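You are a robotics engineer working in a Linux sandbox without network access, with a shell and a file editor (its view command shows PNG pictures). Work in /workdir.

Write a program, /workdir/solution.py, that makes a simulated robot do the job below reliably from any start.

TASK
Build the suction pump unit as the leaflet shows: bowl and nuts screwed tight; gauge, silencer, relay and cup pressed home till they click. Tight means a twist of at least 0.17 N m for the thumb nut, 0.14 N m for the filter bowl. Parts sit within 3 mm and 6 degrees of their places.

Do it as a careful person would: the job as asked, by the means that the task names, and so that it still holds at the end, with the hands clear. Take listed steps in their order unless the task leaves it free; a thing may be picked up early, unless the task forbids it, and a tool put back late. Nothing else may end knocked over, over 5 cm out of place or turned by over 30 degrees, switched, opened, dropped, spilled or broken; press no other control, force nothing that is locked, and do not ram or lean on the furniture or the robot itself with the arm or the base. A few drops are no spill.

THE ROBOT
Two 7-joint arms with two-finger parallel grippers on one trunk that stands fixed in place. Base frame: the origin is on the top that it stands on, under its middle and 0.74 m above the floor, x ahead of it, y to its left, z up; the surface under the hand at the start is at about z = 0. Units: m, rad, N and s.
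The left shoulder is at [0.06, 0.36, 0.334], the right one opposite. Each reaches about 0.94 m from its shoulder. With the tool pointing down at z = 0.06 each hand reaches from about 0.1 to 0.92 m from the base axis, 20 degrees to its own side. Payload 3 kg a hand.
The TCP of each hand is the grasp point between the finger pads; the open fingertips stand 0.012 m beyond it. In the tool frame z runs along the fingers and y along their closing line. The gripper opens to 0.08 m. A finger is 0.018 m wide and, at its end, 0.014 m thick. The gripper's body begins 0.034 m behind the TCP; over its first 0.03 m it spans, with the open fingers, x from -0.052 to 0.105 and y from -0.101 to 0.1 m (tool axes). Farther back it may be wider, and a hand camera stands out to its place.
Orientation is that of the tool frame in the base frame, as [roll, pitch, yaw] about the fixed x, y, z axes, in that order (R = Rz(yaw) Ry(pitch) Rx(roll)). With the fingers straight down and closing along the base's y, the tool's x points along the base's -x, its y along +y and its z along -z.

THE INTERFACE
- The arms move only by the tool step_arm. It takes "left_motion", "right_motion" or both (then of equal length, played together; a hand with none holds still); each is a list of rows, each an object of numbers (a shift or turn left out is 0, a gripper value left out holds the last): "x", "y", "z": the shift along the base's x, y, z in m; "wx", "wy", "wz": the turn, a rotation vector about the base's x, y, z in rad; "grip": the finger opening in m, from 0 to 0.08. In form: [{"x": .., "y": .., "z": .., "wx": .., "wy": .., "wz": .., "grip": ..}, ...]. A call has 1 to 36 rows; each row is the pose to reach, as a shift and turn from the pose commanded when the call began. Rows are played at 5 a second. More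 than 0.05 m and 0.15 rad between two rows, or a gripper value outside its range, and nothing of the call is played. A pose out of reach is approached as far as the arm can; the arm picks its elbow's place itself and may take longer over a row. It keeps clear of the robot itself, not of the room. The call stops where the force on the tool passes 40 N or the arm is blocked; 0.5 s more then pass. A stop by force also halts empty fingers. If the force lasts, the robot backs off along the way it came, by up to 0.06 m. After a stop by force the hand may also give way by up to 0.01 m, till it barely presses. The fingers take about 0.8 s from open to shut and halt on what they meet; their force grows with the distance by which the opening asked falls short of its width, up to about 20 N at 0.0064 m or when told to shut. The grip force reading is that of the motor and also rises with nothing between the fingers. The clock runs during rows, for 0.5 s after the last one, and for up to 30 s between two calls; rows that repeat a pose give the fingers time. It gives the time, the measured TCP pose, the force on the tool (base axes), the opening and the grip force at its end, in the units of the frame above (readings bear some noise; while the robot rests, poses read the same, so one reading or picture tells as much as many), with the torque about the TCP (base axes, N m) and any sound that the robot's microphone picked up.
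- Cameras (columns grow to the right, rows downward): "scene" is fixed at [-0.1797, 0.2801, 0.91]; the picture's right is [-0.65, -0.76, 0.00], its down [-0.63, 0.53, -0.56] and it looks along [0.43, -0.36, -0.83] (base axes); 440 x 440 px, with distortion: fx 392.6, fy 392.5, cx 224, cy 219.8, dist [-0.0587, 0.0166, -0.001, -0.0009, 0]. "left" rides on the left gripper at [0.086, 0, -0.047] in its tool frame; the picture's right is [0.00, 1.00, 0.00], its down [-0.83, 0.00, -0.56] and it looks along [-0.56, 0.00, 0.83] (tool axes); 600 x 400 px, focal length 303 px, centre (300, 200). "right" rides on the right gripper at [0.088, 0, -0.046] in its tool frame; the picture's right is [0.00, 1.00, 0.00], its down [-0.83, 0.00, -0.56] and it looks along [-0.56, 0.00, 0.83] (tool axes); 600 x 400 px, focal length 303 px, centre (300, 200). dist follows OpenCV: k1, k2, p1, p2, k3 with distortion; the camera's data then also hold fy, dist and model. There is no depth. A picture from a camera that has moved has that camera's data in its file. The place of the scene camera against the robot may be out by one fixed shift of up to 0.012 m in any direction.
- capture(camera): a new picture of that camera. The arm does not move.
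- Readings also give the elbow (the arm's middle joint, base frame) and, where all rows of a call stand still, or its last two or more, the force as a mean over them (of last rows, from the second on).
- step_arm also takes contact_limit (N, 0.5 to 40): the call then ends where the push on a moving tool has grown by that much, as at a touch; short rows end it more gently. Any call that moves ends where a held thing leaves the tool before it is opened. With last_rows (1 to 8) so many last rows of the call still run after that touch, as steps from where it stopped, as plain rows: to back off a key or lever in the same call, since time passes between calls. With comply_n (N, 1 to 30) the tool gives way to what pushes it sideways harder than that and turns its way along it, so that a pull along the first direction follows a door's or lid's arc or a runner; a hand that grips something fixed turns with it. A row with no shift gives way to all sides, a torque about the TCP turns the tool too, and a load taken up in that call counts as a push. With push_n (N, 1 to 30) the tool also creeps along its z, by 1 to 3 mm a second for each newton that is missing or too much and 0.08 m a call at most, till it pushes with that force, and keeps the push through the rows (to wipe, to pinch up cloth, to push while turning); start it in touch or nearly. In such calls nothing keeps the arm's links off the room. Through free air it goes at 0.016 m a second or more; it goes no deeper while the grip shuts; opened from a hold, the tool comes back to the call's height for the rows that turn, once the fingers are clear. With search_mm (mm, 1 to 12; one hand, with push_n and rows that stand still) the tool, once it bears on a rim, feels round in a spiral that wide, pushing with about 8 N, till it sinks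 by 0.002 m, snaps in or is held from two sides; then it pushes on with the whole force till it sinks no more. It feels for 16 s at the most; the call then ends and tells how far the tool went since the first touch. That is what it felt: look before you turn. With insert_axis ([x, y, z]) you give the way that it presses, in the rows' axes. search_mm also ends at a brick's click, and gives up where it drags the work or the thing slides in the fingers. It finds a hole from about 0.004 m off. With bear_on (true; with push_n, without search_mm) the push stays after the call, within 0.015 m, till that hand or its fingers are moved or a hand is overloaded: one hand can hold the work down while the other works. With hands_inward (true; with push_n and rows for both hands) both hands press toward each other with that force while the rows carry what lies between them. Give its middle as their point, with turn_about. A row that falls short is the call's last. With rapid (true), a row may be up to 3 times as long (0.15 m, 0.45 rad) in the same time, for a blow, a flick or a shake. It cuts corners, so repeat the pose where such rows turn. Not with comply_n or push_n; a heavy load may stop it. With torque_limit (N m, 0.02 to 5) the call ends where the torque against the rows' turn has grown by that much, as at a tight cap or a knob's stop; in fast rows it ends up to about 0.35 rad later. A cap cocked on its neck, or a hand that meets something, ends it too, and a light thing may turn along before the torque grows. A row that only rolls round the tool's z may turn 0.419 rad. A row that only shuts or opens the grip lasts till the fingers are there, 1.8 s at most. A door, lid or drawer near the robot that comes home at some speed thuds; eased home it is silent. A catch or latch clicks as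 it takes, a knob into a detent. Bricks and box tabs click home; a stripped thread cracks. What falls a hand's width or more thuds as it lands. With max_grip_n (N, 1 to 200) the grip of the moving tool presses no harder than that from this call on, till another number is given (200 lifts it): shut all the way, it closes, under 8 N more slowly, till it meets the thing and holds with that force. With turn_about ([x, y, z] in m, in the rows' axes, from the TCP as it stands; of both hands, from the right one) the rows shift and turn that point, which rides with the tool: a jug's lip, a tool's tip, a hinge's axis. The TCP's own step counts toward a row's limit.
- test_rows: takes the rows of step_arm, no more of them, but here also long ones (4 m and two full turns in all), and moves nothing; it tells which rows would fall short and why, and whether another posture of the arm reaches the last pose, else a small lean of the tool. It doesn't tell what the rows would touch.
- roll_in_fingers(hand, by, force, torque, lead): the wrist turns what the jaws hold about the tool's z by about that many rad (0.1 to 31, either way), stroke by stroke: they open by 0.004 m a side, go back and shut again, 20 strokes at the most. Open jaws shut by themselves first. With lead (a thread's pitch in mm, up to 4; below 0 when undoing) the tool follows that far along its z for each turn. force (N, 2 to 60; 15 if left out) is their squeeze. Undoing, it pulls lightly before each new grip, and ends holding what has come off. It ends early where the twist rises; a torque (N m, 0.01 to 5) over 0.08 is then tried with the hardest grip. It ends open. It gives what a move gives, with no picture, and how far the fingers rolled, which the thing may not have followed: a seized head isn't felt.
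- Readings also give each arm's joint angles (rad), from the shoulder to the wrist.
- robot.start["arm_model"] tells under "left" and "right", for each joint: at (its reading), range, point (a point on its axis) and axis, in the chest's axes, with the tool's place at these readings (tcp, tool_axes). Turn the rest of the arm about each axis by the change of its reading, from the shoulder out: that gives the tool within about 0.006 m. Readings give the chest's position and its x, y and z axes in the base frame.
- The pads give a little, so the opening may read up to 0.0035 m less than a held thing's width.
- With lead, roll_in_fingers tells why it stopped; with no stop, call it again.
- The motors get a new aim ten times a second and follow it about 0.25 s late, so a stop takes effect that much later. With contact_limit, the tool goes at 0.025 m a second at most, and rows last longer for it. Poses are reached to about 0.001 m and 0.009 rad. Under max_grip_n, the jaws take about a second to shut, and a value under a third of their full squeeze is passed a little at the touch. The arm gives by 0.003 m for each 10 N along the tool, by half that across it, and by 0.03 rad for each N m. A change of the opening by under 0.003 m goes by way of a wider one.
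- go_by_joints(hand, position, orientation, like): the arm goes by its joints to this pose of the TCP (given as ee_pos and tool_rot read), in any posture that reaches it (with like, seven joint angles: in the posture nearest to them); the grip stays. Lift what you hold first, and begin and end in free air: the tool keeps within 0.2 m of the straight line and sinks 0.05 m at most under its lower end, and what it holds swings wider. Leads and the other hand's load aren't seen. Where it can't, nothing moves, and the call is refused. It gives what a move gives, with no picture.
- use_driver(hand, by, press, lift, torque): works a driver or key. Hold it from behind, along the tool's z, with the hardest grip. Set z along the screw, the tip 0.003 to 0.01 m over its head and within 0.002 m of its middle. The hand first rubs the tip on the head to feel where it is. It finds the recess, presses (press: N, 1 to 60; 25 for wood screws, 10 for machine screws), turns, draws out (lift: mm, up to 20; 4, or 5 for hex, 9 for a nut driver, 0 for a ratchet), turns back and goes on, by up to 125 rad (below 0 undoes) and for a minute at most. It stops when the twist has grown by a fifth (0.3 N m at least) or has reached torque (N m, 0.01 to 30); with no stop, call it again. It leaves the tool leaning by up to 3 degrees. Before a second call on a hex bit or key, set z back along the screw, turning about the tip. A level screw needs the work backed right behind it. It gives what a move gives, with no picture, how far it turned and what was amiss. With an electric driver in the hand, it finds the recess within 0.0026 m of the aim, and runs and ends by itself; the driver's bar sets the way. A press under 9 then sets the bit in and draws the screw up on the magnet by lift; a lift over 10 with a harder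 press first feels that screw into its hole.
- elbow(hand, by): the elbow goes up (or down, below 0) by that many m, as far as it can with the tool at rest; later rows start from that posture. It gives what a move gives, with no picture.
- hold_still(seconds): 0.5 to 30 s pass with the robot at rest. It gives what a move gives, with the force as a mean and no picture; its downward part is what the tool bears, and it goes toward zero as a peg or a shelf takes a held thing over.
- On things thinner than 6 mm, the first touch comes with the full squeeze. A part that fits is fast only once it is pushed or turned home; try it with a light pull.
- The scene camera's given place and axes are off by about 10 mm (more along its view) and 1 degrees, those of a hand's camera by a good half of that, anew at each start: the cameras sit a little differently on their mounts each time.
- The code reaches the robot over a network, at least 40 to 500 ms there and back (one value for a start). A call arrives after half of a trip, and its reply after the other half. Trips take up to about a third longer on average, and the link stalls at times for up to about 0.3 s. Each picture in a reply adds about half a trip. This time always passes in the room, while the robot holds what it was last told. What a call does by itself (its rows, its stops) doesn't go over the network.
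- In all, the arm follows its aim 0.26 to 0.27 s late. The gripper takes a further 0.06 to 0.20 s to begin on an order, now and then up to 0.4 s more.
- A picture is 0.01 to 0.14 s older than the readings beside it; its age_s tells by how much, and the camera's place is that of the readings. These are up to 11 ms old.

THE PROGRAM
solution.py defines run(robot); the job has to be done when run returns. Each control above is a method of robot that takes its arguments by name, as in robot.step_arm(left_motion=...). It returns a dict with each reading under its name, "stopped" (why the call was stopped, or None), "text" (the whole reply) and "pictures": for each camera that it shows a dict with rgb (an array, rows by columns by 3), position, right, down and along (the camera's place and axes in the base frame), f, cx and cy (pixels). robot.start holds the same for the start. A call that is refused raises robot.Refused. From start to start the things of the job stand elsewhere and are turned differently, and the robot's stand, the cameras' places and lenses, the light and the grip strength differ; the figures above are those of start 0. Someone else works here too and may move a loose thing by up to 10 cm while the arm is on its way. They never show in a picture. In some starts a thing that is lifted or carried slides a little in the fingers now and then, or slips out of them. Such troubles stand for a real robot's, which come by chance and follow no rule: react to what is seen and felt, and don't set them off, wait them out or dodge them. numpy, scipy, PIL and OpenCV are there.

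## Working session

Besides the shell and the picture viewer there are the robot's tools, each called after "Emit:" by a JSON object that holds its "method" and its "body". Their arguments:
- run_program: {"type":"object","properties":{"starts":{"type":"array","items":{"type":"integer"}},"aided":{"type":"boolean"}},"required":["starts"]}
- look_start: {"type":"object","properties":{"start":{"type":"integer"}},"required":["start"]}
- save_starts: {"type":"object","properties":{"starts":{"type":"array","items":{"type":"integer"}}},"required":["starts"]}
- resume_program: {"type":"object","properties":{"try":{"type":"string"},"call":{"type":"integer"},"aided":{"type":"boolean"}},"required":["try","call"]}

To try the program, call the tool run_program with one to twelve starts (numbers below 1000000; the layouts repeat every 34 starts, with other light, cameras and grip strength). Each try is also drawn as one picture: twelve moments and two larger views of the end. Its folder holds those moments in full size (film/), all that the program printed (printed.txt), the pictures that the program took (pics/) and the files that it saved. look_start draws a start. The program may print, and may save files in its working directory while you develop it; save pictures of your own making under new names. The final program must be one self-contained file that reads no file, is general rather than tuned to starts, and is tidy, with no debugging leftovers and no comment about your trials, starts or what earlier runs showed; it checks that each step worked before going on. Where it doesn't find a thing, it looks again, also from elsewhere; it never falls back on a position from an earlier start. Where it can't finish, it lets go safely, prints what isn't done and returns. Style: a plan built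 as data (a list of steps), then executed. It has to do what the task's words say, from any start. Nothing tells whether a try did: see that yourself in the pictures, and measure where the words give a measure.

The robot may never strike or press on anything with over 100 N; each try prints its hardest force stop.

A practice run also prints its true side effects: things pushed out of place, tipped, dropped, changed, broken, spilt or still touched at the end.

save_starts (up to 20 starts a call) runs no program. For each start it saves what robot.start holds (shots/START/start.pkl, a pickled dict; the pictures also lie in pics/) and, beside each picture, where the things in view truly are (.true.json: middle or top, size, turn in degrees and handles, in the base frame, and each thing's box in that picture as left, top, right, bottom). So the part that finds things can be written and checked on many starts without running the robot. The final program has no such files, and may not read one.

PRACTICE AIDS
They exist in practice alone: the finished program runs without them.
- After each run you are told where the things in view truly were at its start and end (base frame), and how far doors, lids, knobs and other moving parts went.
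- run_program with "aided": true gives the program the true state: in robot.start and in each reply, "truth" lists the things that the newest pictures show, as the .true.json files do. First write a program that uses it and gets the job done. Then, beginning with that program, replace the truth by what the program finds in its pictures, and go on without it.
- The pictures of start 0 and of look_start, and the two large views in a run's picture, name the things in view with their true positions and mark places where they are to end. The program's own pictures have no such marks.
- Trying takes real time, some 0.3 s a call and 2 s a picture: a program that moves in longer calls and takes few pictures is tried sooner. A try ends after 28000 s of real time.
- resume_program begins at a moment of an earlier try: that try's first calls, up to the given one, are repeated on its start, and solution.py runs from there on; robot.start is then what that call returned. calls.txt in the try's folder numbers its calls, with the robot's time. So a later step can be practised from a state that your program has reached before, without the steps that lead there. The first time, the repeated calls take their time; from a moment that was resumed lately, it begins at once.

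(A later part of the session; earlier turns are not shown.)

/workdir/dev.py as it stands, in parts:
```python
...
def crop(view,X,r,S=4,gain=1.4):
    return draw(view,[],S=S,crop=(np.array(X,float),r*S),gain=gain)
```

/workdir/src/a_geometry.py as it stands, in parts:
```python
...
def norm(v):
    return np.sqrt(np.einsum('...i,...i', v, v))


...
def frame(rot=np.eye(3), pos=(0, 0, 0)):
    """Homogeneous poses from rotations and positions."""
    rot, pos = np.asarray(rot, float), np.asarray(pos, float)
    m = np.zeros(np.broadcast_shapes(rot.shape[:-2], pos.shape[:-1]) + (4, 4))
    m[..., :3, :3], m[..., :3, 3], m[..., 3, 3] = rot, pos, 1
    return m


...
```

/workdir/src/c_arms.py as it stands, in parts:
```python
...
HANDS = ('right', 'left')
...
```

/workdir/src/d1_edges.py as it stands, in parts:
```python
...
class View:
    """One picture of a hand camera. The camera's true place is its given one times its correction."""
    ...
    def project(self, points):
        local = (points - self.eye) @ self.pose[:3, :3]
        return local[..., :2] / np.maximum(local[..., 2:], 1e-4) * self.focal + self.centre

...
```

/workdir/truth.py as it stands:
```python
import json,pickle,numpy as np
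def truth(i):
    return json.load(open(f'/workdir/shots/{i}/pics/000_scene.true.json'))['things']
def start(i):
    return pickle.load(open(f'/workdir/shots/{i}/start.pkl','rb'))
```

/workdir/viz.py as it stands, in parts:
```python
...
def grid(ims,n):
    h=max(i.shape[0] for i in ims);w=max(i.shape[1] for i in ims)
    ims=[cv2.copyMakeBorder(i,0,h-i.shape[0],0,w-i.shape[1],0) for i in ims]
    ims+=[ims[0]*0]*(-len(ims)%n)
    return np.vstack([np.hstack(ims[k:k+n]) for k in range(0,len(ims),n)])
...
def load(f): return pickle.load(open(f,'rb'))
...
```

```bash
cd /workdir; cat >> dev.py <<'EOF'
def shots(i):
    m=load(f'/workdir/data/{i}/meta.pkl')
    for k,s in enumerate(m['shots']):
        s['pic']['rgb']=cv2.imread(f'/workdir/data/{i}/v{k:02d}.png')[...,::-1].copy();s['k']=k
    return m
DATA=[0,1,3,5,8,11,14,15,21,26,28,30]
EOF
python3 -c "
from dev import *
m=shots(0)
print([(s['k'],s['cam'][0],s['tag']) for s in m['shots']])
for t in m['things']: print(t)
ims=[cv2.resize(s['pic']['rgb'][::-1,::-1,::-1],(390,260),interpolation=cv2.INTER_AREA) for s in m['shots']]
cv2.imwrite('pics/a.png',grid(ims[:25],5))
"
```

```text
[(0, 'r', 'start'), (1, 'l', 'start'), (2, 'r', 'wall'), (3, 'r', 'leaflet'), (4, 'r', 'chassis'), (5, 'r', 'chassis'), (6, 'r', 'chassis'), (7, 'r', 'chassis'), (8, 'r', 'survey'), (9, 'r', 'survey'), (10, 'r', 'survey'), (11, 'r', 'survey'), (12, 'r', 'close filter element'), (13, 'r', 'close filter element'), (14, 'r', 'close valve coil'), (15, 'r', 'close valve coil'), (16, 'r', 'close filter bowl'), (17, 'r', 'close filter bowl'), (18, 'r', 'close vacuum gauge'), (19, 'r', 'close vacuum gauge'), (20, 'r', 'close bronze silencer'), (21, 'r', 'close bronze silencer'), (22, 'r', 'close relay'), (23, 'r', 'close relay'), (24, 'r', 'close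 suction cup'), (25, 'r', 'close suction cup'), (26, 'l', 'survey'), (27, 'l', 'survey'), (28, 'l', 'panel'), (29, 'l', 'chassis'), (30, 'l', 'chassis'), (31, 'l', 'chassis'), (32, 'l', 'chassis'), (33, 'l', 'close rubber pad'), (34, 'l', 'close rubber pad'), (35, 'l', 'close vacuum pump'), (36, 'l', 'close vacuum pump'), (37, 'l', 'close clamp plate'), (38, 'l', 'close clamp plate'), (39, 'l', 'close thumb nut'), (40, 'l', 'close thumb nut'), (41, 'l', 'close thumb nut'), (42, 'l', 'close thumb nut'), (43, 'l', 'close thumb nut'), (44, 'l', 'close thumb nut')]
{'name': 'red plug', 'centre': [0.36, 0.396, 0.008], 'size': [0.016, 0.016, 0.05], 'yaw': -90.0, 'tilt': 90, 'foot_top_z': [0.0, 0.016]}
{'name': 'leaflet', 'centre': [0.596, -0.185, 0.154], 'size': [0.5, 0.218, 0.309], 'yaw': -88.0, 'tilt': 0, 'foot_top_z': [0.0, 0.309]}
{'name': 'small parts board', 'centre': [0.285, -0.345, 0.014], 'size': [0.15, 0.23, 0.028], 'yaw': -90.0, 'tilt': 0, 'foot_top_z': [0.0, 0.028]}
{'name': 'large parts board', 'centre': [0.3, 0.125, 0.01], 'size': [0.2, 0.25, 0.02], 'yaw': -88.0, 'tilt': 0, 'foot_top_z': [0.0, 0.02]}
{'name': 'pump chassis', 'centre': [0.261, -0.126, 0.041], 'size': [0.24, 0.15, 0.082], 'yaw': -86.0, 'tilt': 0, 'foot_top_z': [0.0, 0.082]}
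{'name': 'rubber pad', 'centre': [0.021, 0.151, 0.006], 'size': [0.04, 0.04, 0.012], 'yaw': 150.0, 'tilt': 0, 'foot_top_z': [0.0, 0.012]}
{'name': 'vacuum pump', 'centre': [0.106, 0.16, 0.03], 'size': [0.04, 0.04, 0.06], 'yaw': -146.0, 'tilt': 0, 'foot_top_z': [0.0, 0.06]}
{'name': 'clamp plate', 'centre': [0.385, 0.128, 0.023], 'size': [0.124, 0.046, 0.005], 'yaw': -88.0, 'tilt': 0, 'foot_top_z': [0.02, 0.025]}
{'name': 'filter element', 'centre': [0.366, -0.443, 0.009], 'size': [0.019, 0.019, 0.03], 'yaw': -2.0, 'tilt': 90, 'foot_top_z': [-0.004, 0.021]}
{'name': 'valve coil', 'centre': [0.292, -0.369, 0.023], 'size': [0.028, 0.028, 0.03], 'yaw': 57.0, 'tilt': 0, 'foot_top_z': [0.008, 0.038]}
{'name': 'thumb nut', 'centre': [0.325, 0.113, 0.015], 'size': [0.024, 0.024, 0.013], 'yaw': -98.0, 'tilt': 0, 'foot_top_z': [0.008, 0.021]}
{'name': 'thumb nut', 'centre': [0.28, 0.083, 0.015], 'size': [0.024, 0.024, 0.013], 'yaw': 155.0, 'tilt': 0, 'foot_top_z': [0.008, 0.021]}
{'name': 'thumb nut', 'centre': [0.256, 0.277, 0.007], 'size': [0.024, 0.024, 0.013], 'yaw': -77.0, 'tilt': 0, 'foot_top_z': [0.0, 0.013]}
{'name': 'filter bowl', 'centre': [0.109, -0.144, 0.024], 'size': [0.036, 0.035, 0.048], 'yaw': -139.0, 'tilt': 0, 'foot_top_z': [0.0, 0.048]}
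{'name': 'vacuum gauge', 'centre': [0.418, -0.301, 0.014], 'size': [0.042, 0.042, 0.041], 'yaw': -41.0, 'tilt': 54, 'foot_top_z': [-0.021, 0.049]}
{'name': 'bronze silencer', 'centre': [0.168, -0.449, 0.008], 'size': [0.016, 0.016, 0.044], 'yaw': 123.0, 'tilt': 90, 'foot_top_z': [-0.003, 0.019]}
{'name': 'relay', 'centre': [0.422, -0.102, 0.016], 'size': [0.026, 0.026, 0.032], 'yaw': 37.0, 'tilt': 0, 'foot_top_z': [0.0, 0.032]}
{'name': 'suction cup', 'centre': [0.387, -0.497, 0.014], 'size': [0.026, 0.025, 0.028], 'yaw': -135.0, 'tilt': 0, 'foot_top_z': [0.0, 0.028]}
{'name': 'red plug', 'centre': [0.36, 0.324, 0.008], 'size': [0.016, 0.016, 0.05], 'yaw': -90.0, 'tilt': 90, 'foot_top_z': [0.0, 0.016]}
```

View /workdir/pics/a.png

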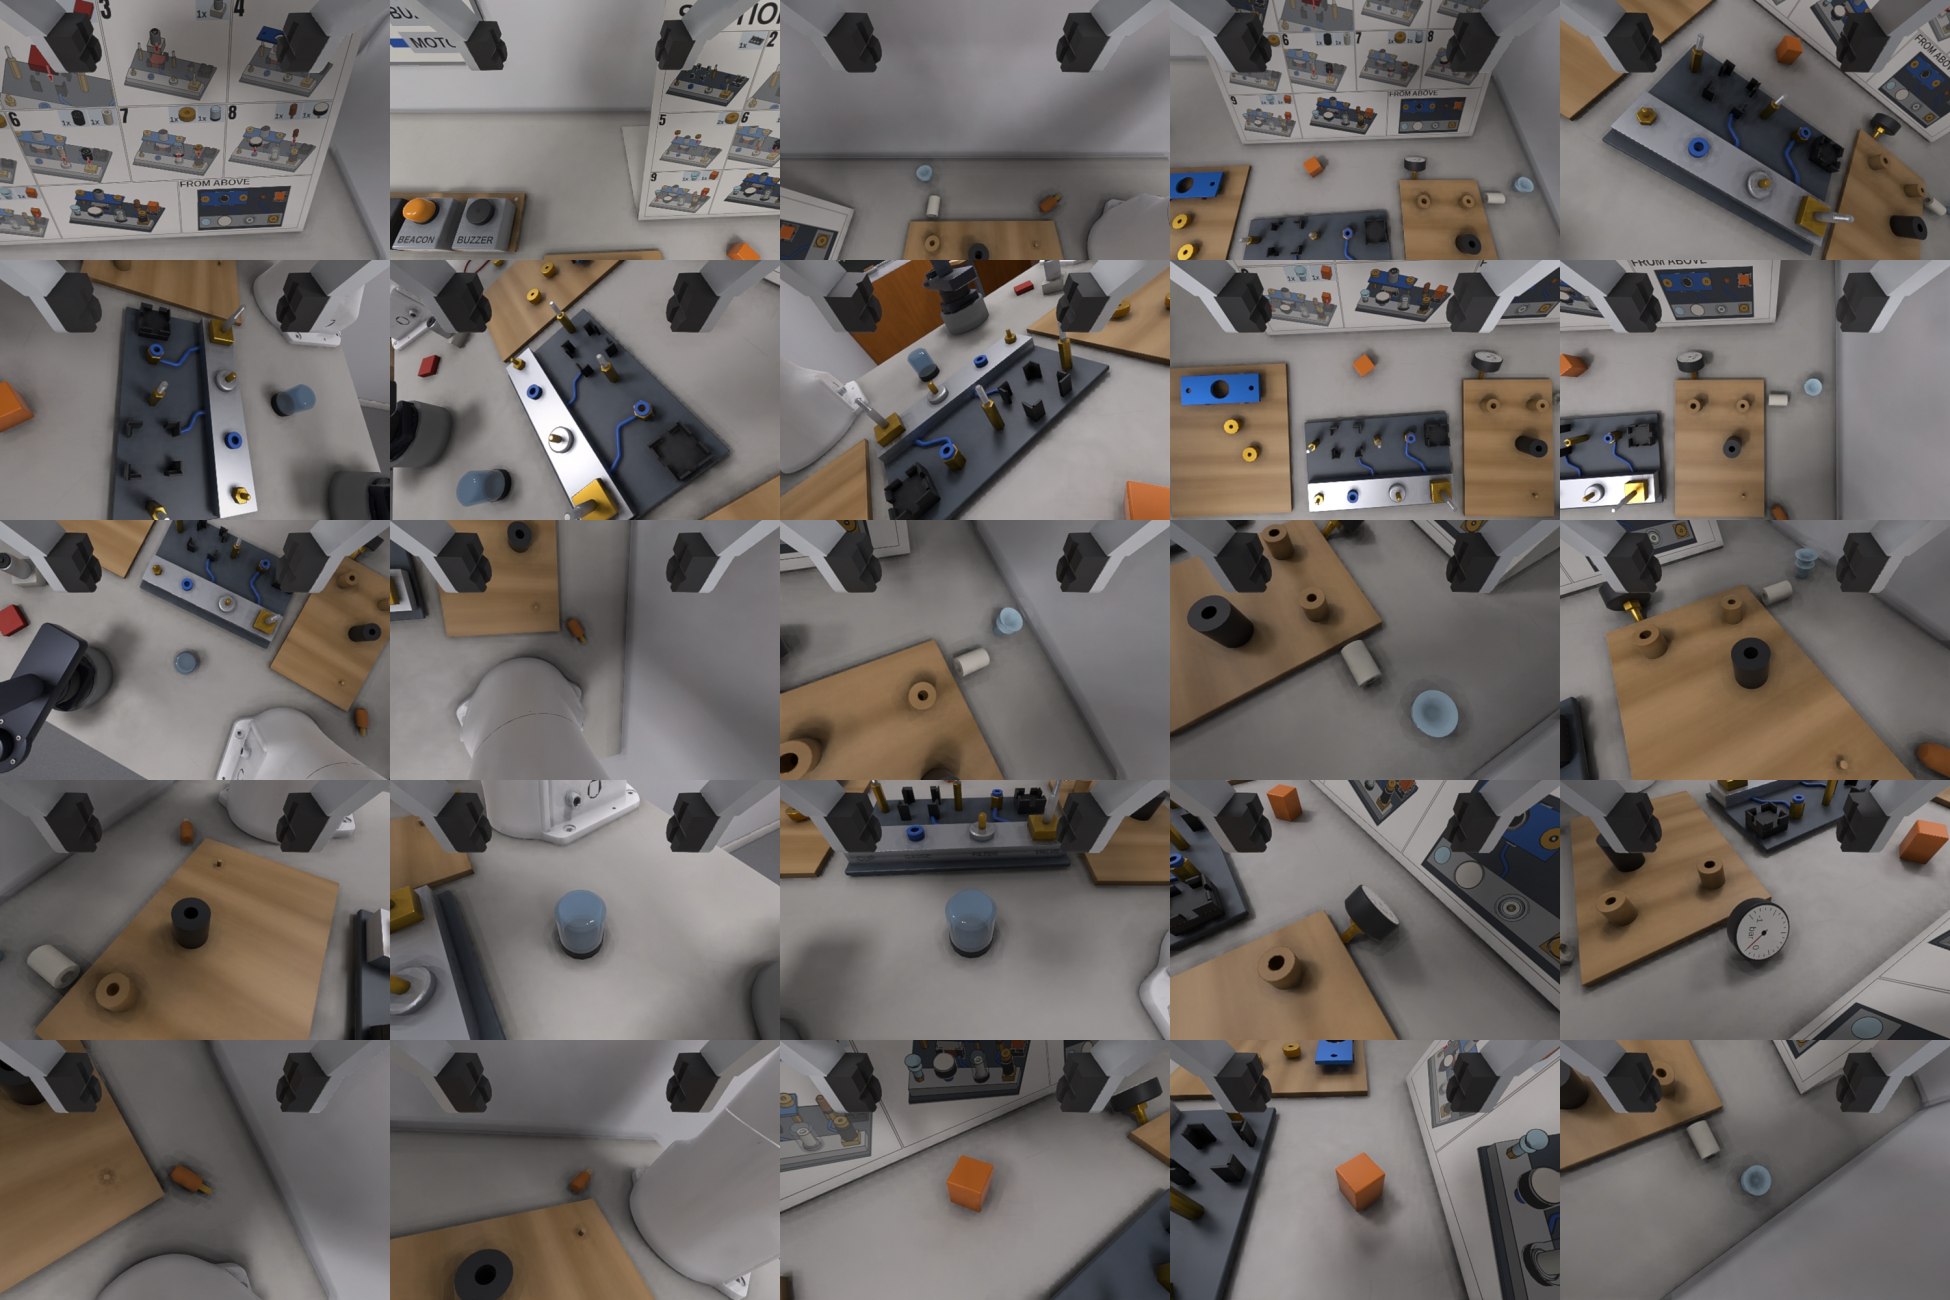

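```bash
cd /workdir; cat > t5.py <<'EOF'
from dev import *
C={h:frame() for h in HANDS}
rows={}
for i in DATA:
    m=shots(i)
    for s in m['shots']:
        if s['tag'].startswith('close'):
            v=View(s['pic'],s['cam'],C);n=s['tag'][6:]
            ts=[t for t in m['things'] if t['name']==n]
            t=min(ts,key=lambda t:norm(v.project(np.array(t['centre']))-v.centre))
            rows.setdefault(n,[]).append((i,crop(v,t['centre'],54 if n!='clamp plate' else 130,S=3 if n!='clamp plate' else 1.25,gain=1.4)))
for k,n in enumerate(rows): print(n,[i for i,_ in rows[n]])
def sheet(names,per,f):
    ims=[]
    for n in names:
        r=rows[n];idx=np.linspace(0,len(r)-1,per).astype(int);ims+=[r[k][1] for k in idx]
    cv2.imwrite(f,grid(ims,6))
sheet(['vacuum pump','vacuum gauge'],12,'pics/a.png')
sheet(['bronze silencer','suction cup'],12,'pics/b.png')
sheet(['filter bowl','thumb nut'],12,'pics/c.png')
sheet(['relay','valve coil','filter element','clamp plate'],6,'pics/d.png')
EOF
python3 t5.py
```

```text
Traceback (most recent call last):
  File "/workdir/t5.py", line 11, in <module>
    rows.setdefault(n,[]).append((i,crop(v,t['centre'],54 if n!='clamp plate' else 130,S=3 if n!='clamp plate' else 1.25,gain=1.4)))
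                                    ~~~~^^^^^^^^^^^^^^^^^^^^^^^^^^^^^^^^^^^^^^^^^^^^^^^^^^^^^^^^^^^^^^^^^^^^^^^^^^^^^^^^^^^^^^^^^^
  File "/workdir/dev.py", line 53, in crop
    return draw(view,[],S=S,crop=(np.array(X,float),r*S),gain=gain)
  File "/workdir/dev.py", line 15, in draw
    im=cv2.copyMakeBorder(im,r,r,r,r,0)[v:v+2*r,u:u+2*r]
       ~~~~~~~~~~~~~~~~~~~~~~~~~~~~~~~~^^^^^^^^^^^^^^^^^
TypeError: slice indices must be integers or None or have an __index__ method
```

View /workdir/pics/a.png

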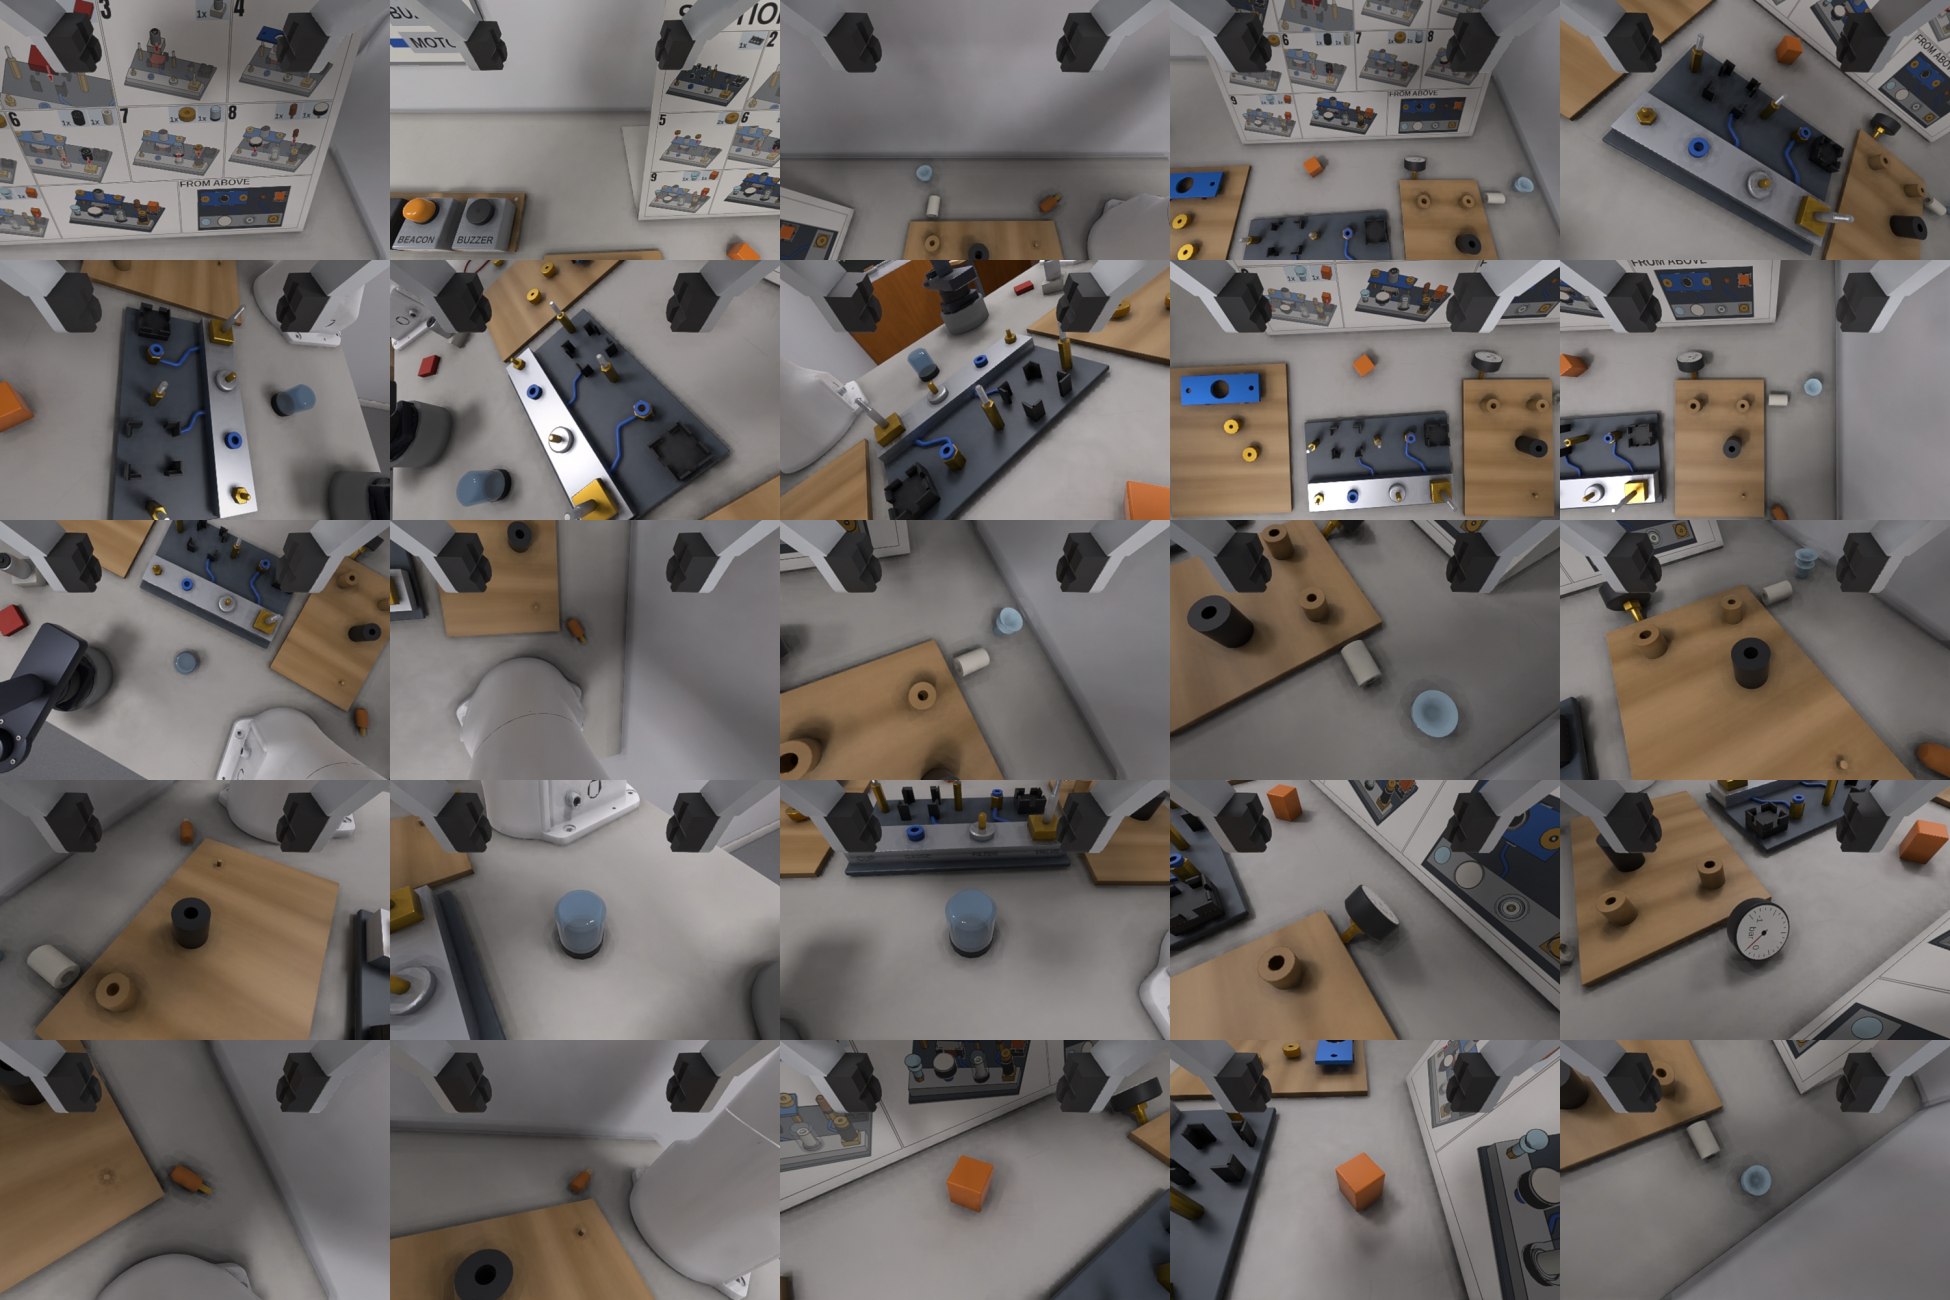

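View /workdir/pics/b.png

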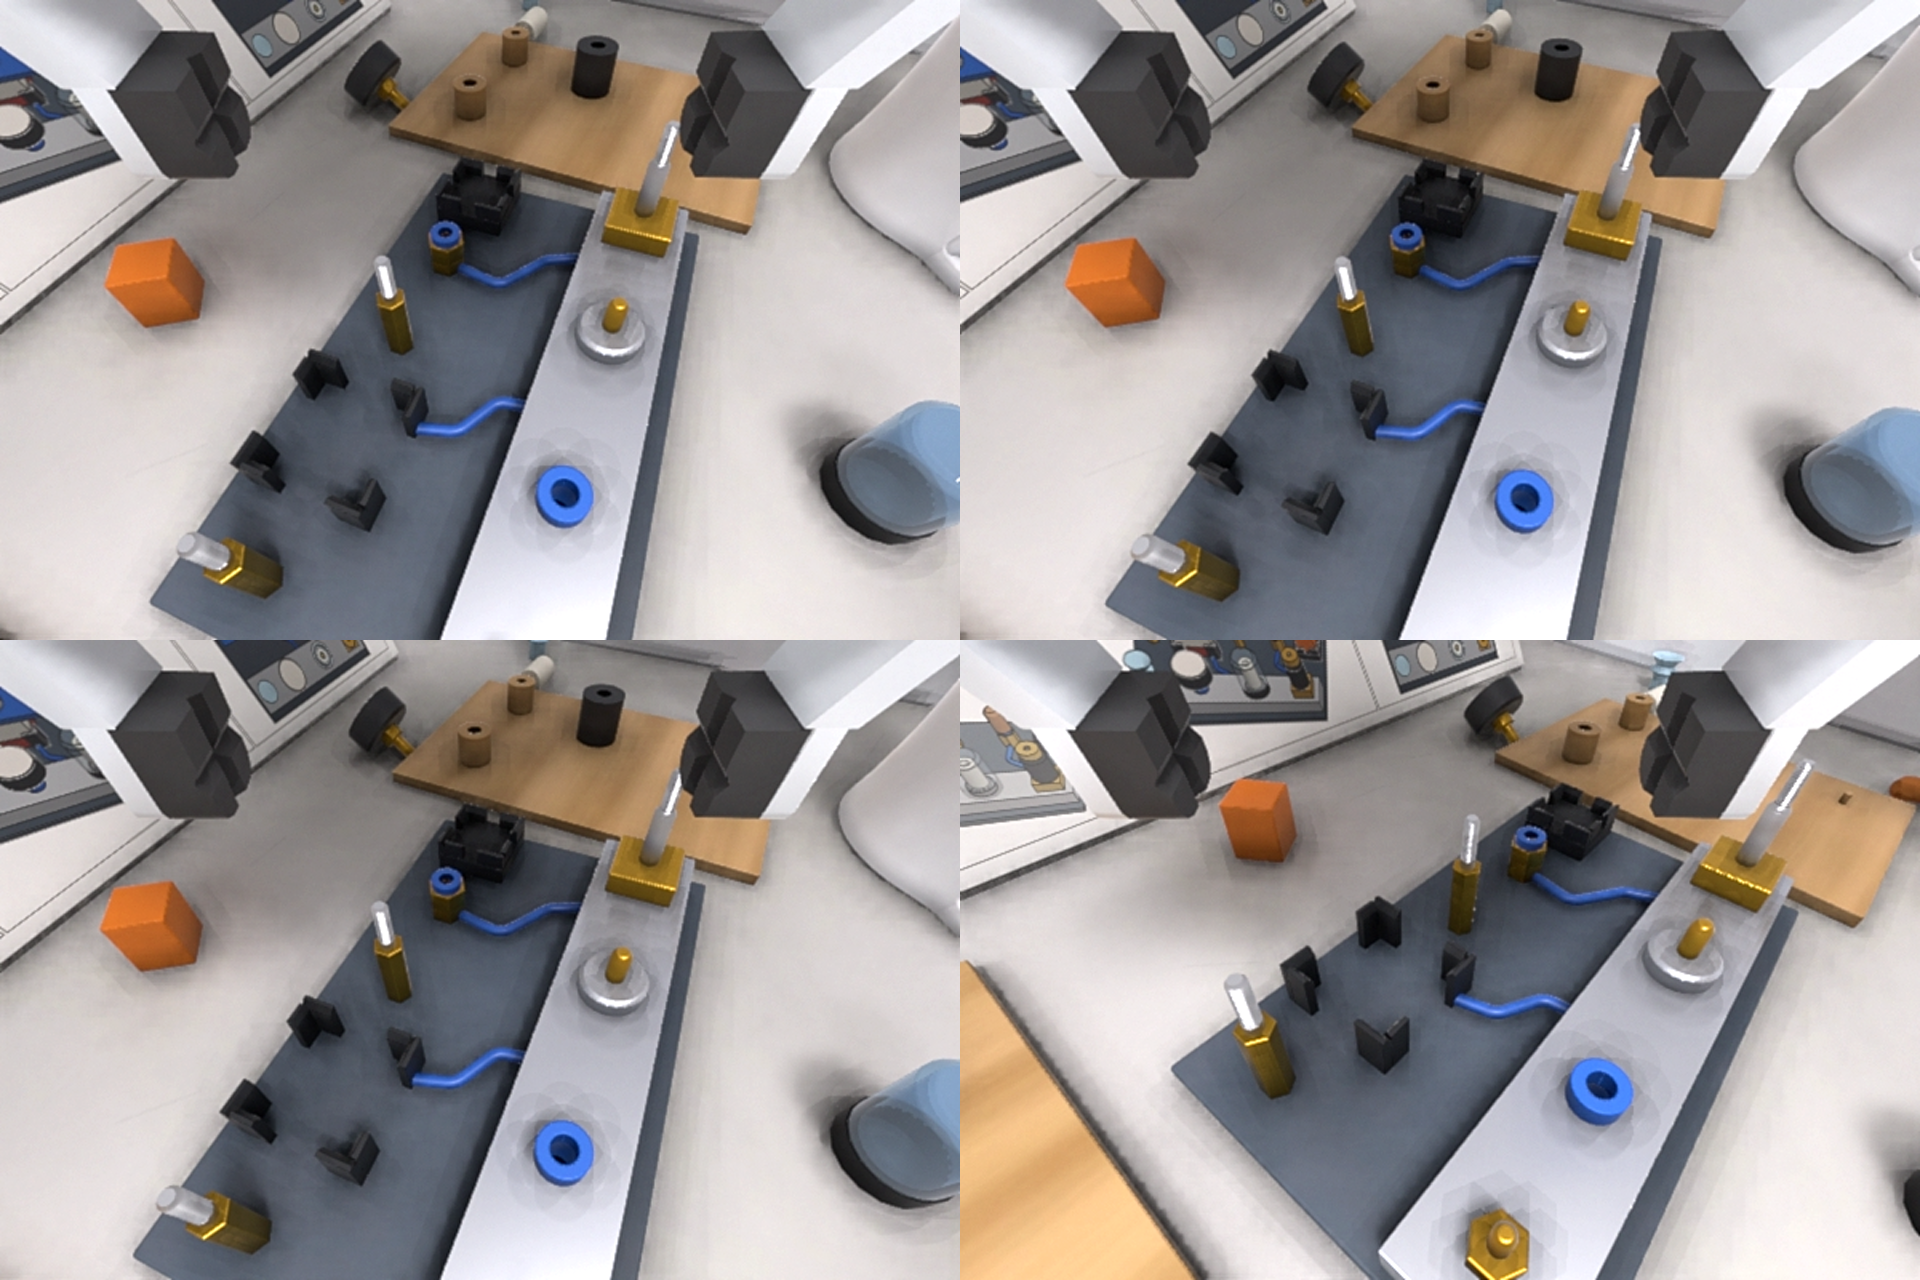

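View /workdir/pics/c.png

```text
The path /workdir/pics/c.png does not exist. Please provide a valid path.
```

View /workdir/pics/d.png

```text
The path /workdir/pics/d.png does not exist. Please provide a valid path.
```

```bash
cd /workdir; rm -f pics/*.png; sed -i 's/S=3 if n!=.clamp plate. else 1.25/S=3 if n!="clamp plate" else 1/; s/54 if n!=.clamp plate. else 130/54 if n!="clamp plate" else 160/' t5.py; python3 t5.py
```

```text
filter element [0, 0, 1, 1, 3, 3, 5, 5, 8, 8, 11, 11, 14, 14, 15, 15, 21, 21, 26, 26, 28, 28, 30, 30]
valve coil [0, 0, 1, 1, 3, 3, 5, 5, 8, 8, 11, 11, 14, 14, 15, 15, 21, 21, 26, 26, 28, 28, 30, 30]
filter bowl [0, 0, 1, 1, 3, 3, 5, 5, 8, 8, 11, 11, 14, 14, 15, 15, 21, 21, 26, 26, 28, 28, 30, 30]
vacuum gauge [0, 0, 1, 1, 3, 3, 5, 5, 8, 8, 11, 11, 14, 14, 15, 15, 21, 21, 26, 26, 28, 28, 30, 30]
bronze silencer [0, 0, 1, 1, 3, 3, 5, 5, 8, 8, 11, 11, 14, 14, 15, 15, 21, 21, 26, 26, 28, 28, 30, 30]
relay [0, 0, 1, 1, 3, 3, 5, 5, 8, 8, 11, 11, 14, 14, 15, 15, 21, 21, 26, 26, 28, 28, 30, 30]
suction cup [0, 0, 1, 1, 3, 3, 5, 5, 8, 8, 11, 11, 14, 14, 15, 15, 21, 21, 26, 26, 28, 28, 30, 30]
rubber pad [0, 0, 1, 1, 3, 3, 5, 5, 11, 11, 14, 14, 15, 15, 21, 21, 26, 26, 28, 28, 30, 30]
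vacuum pump [0, 0, 1, 1, 3, 3, 5, 5, 8, 8, 11, 11, 14, 14, 15, 15, 21, 21, 26, 26, 28, 28, 30, 30]
clamp plate [0, 0, 1, 1, 3, 3, 5, 5, 8, 8, 11, 11, 14, 14, 15, 15, 21, 21, 26, 26, 28, 28, 30, 30]
thumb nut [0, 0, 0, 0, 0, 0, 1, 1, 1, 1, 1, 1, 3, 3, 3, 3, 3, 3, 5, 5, 5, 5, 5, 5, 8, 8, 8, 8, 8, 8, 11, 11, 11, 11, 11, 11, 14, 14, 14, 14, 14, 14, 15, 15, 15, 15, 15, 15, 21, 21, 21, 21, 21, 21, 26, 26, 26, 26, 26, 26, 28, 28, 28, 28, 28, 28, 30, 30, 30, 30]
```

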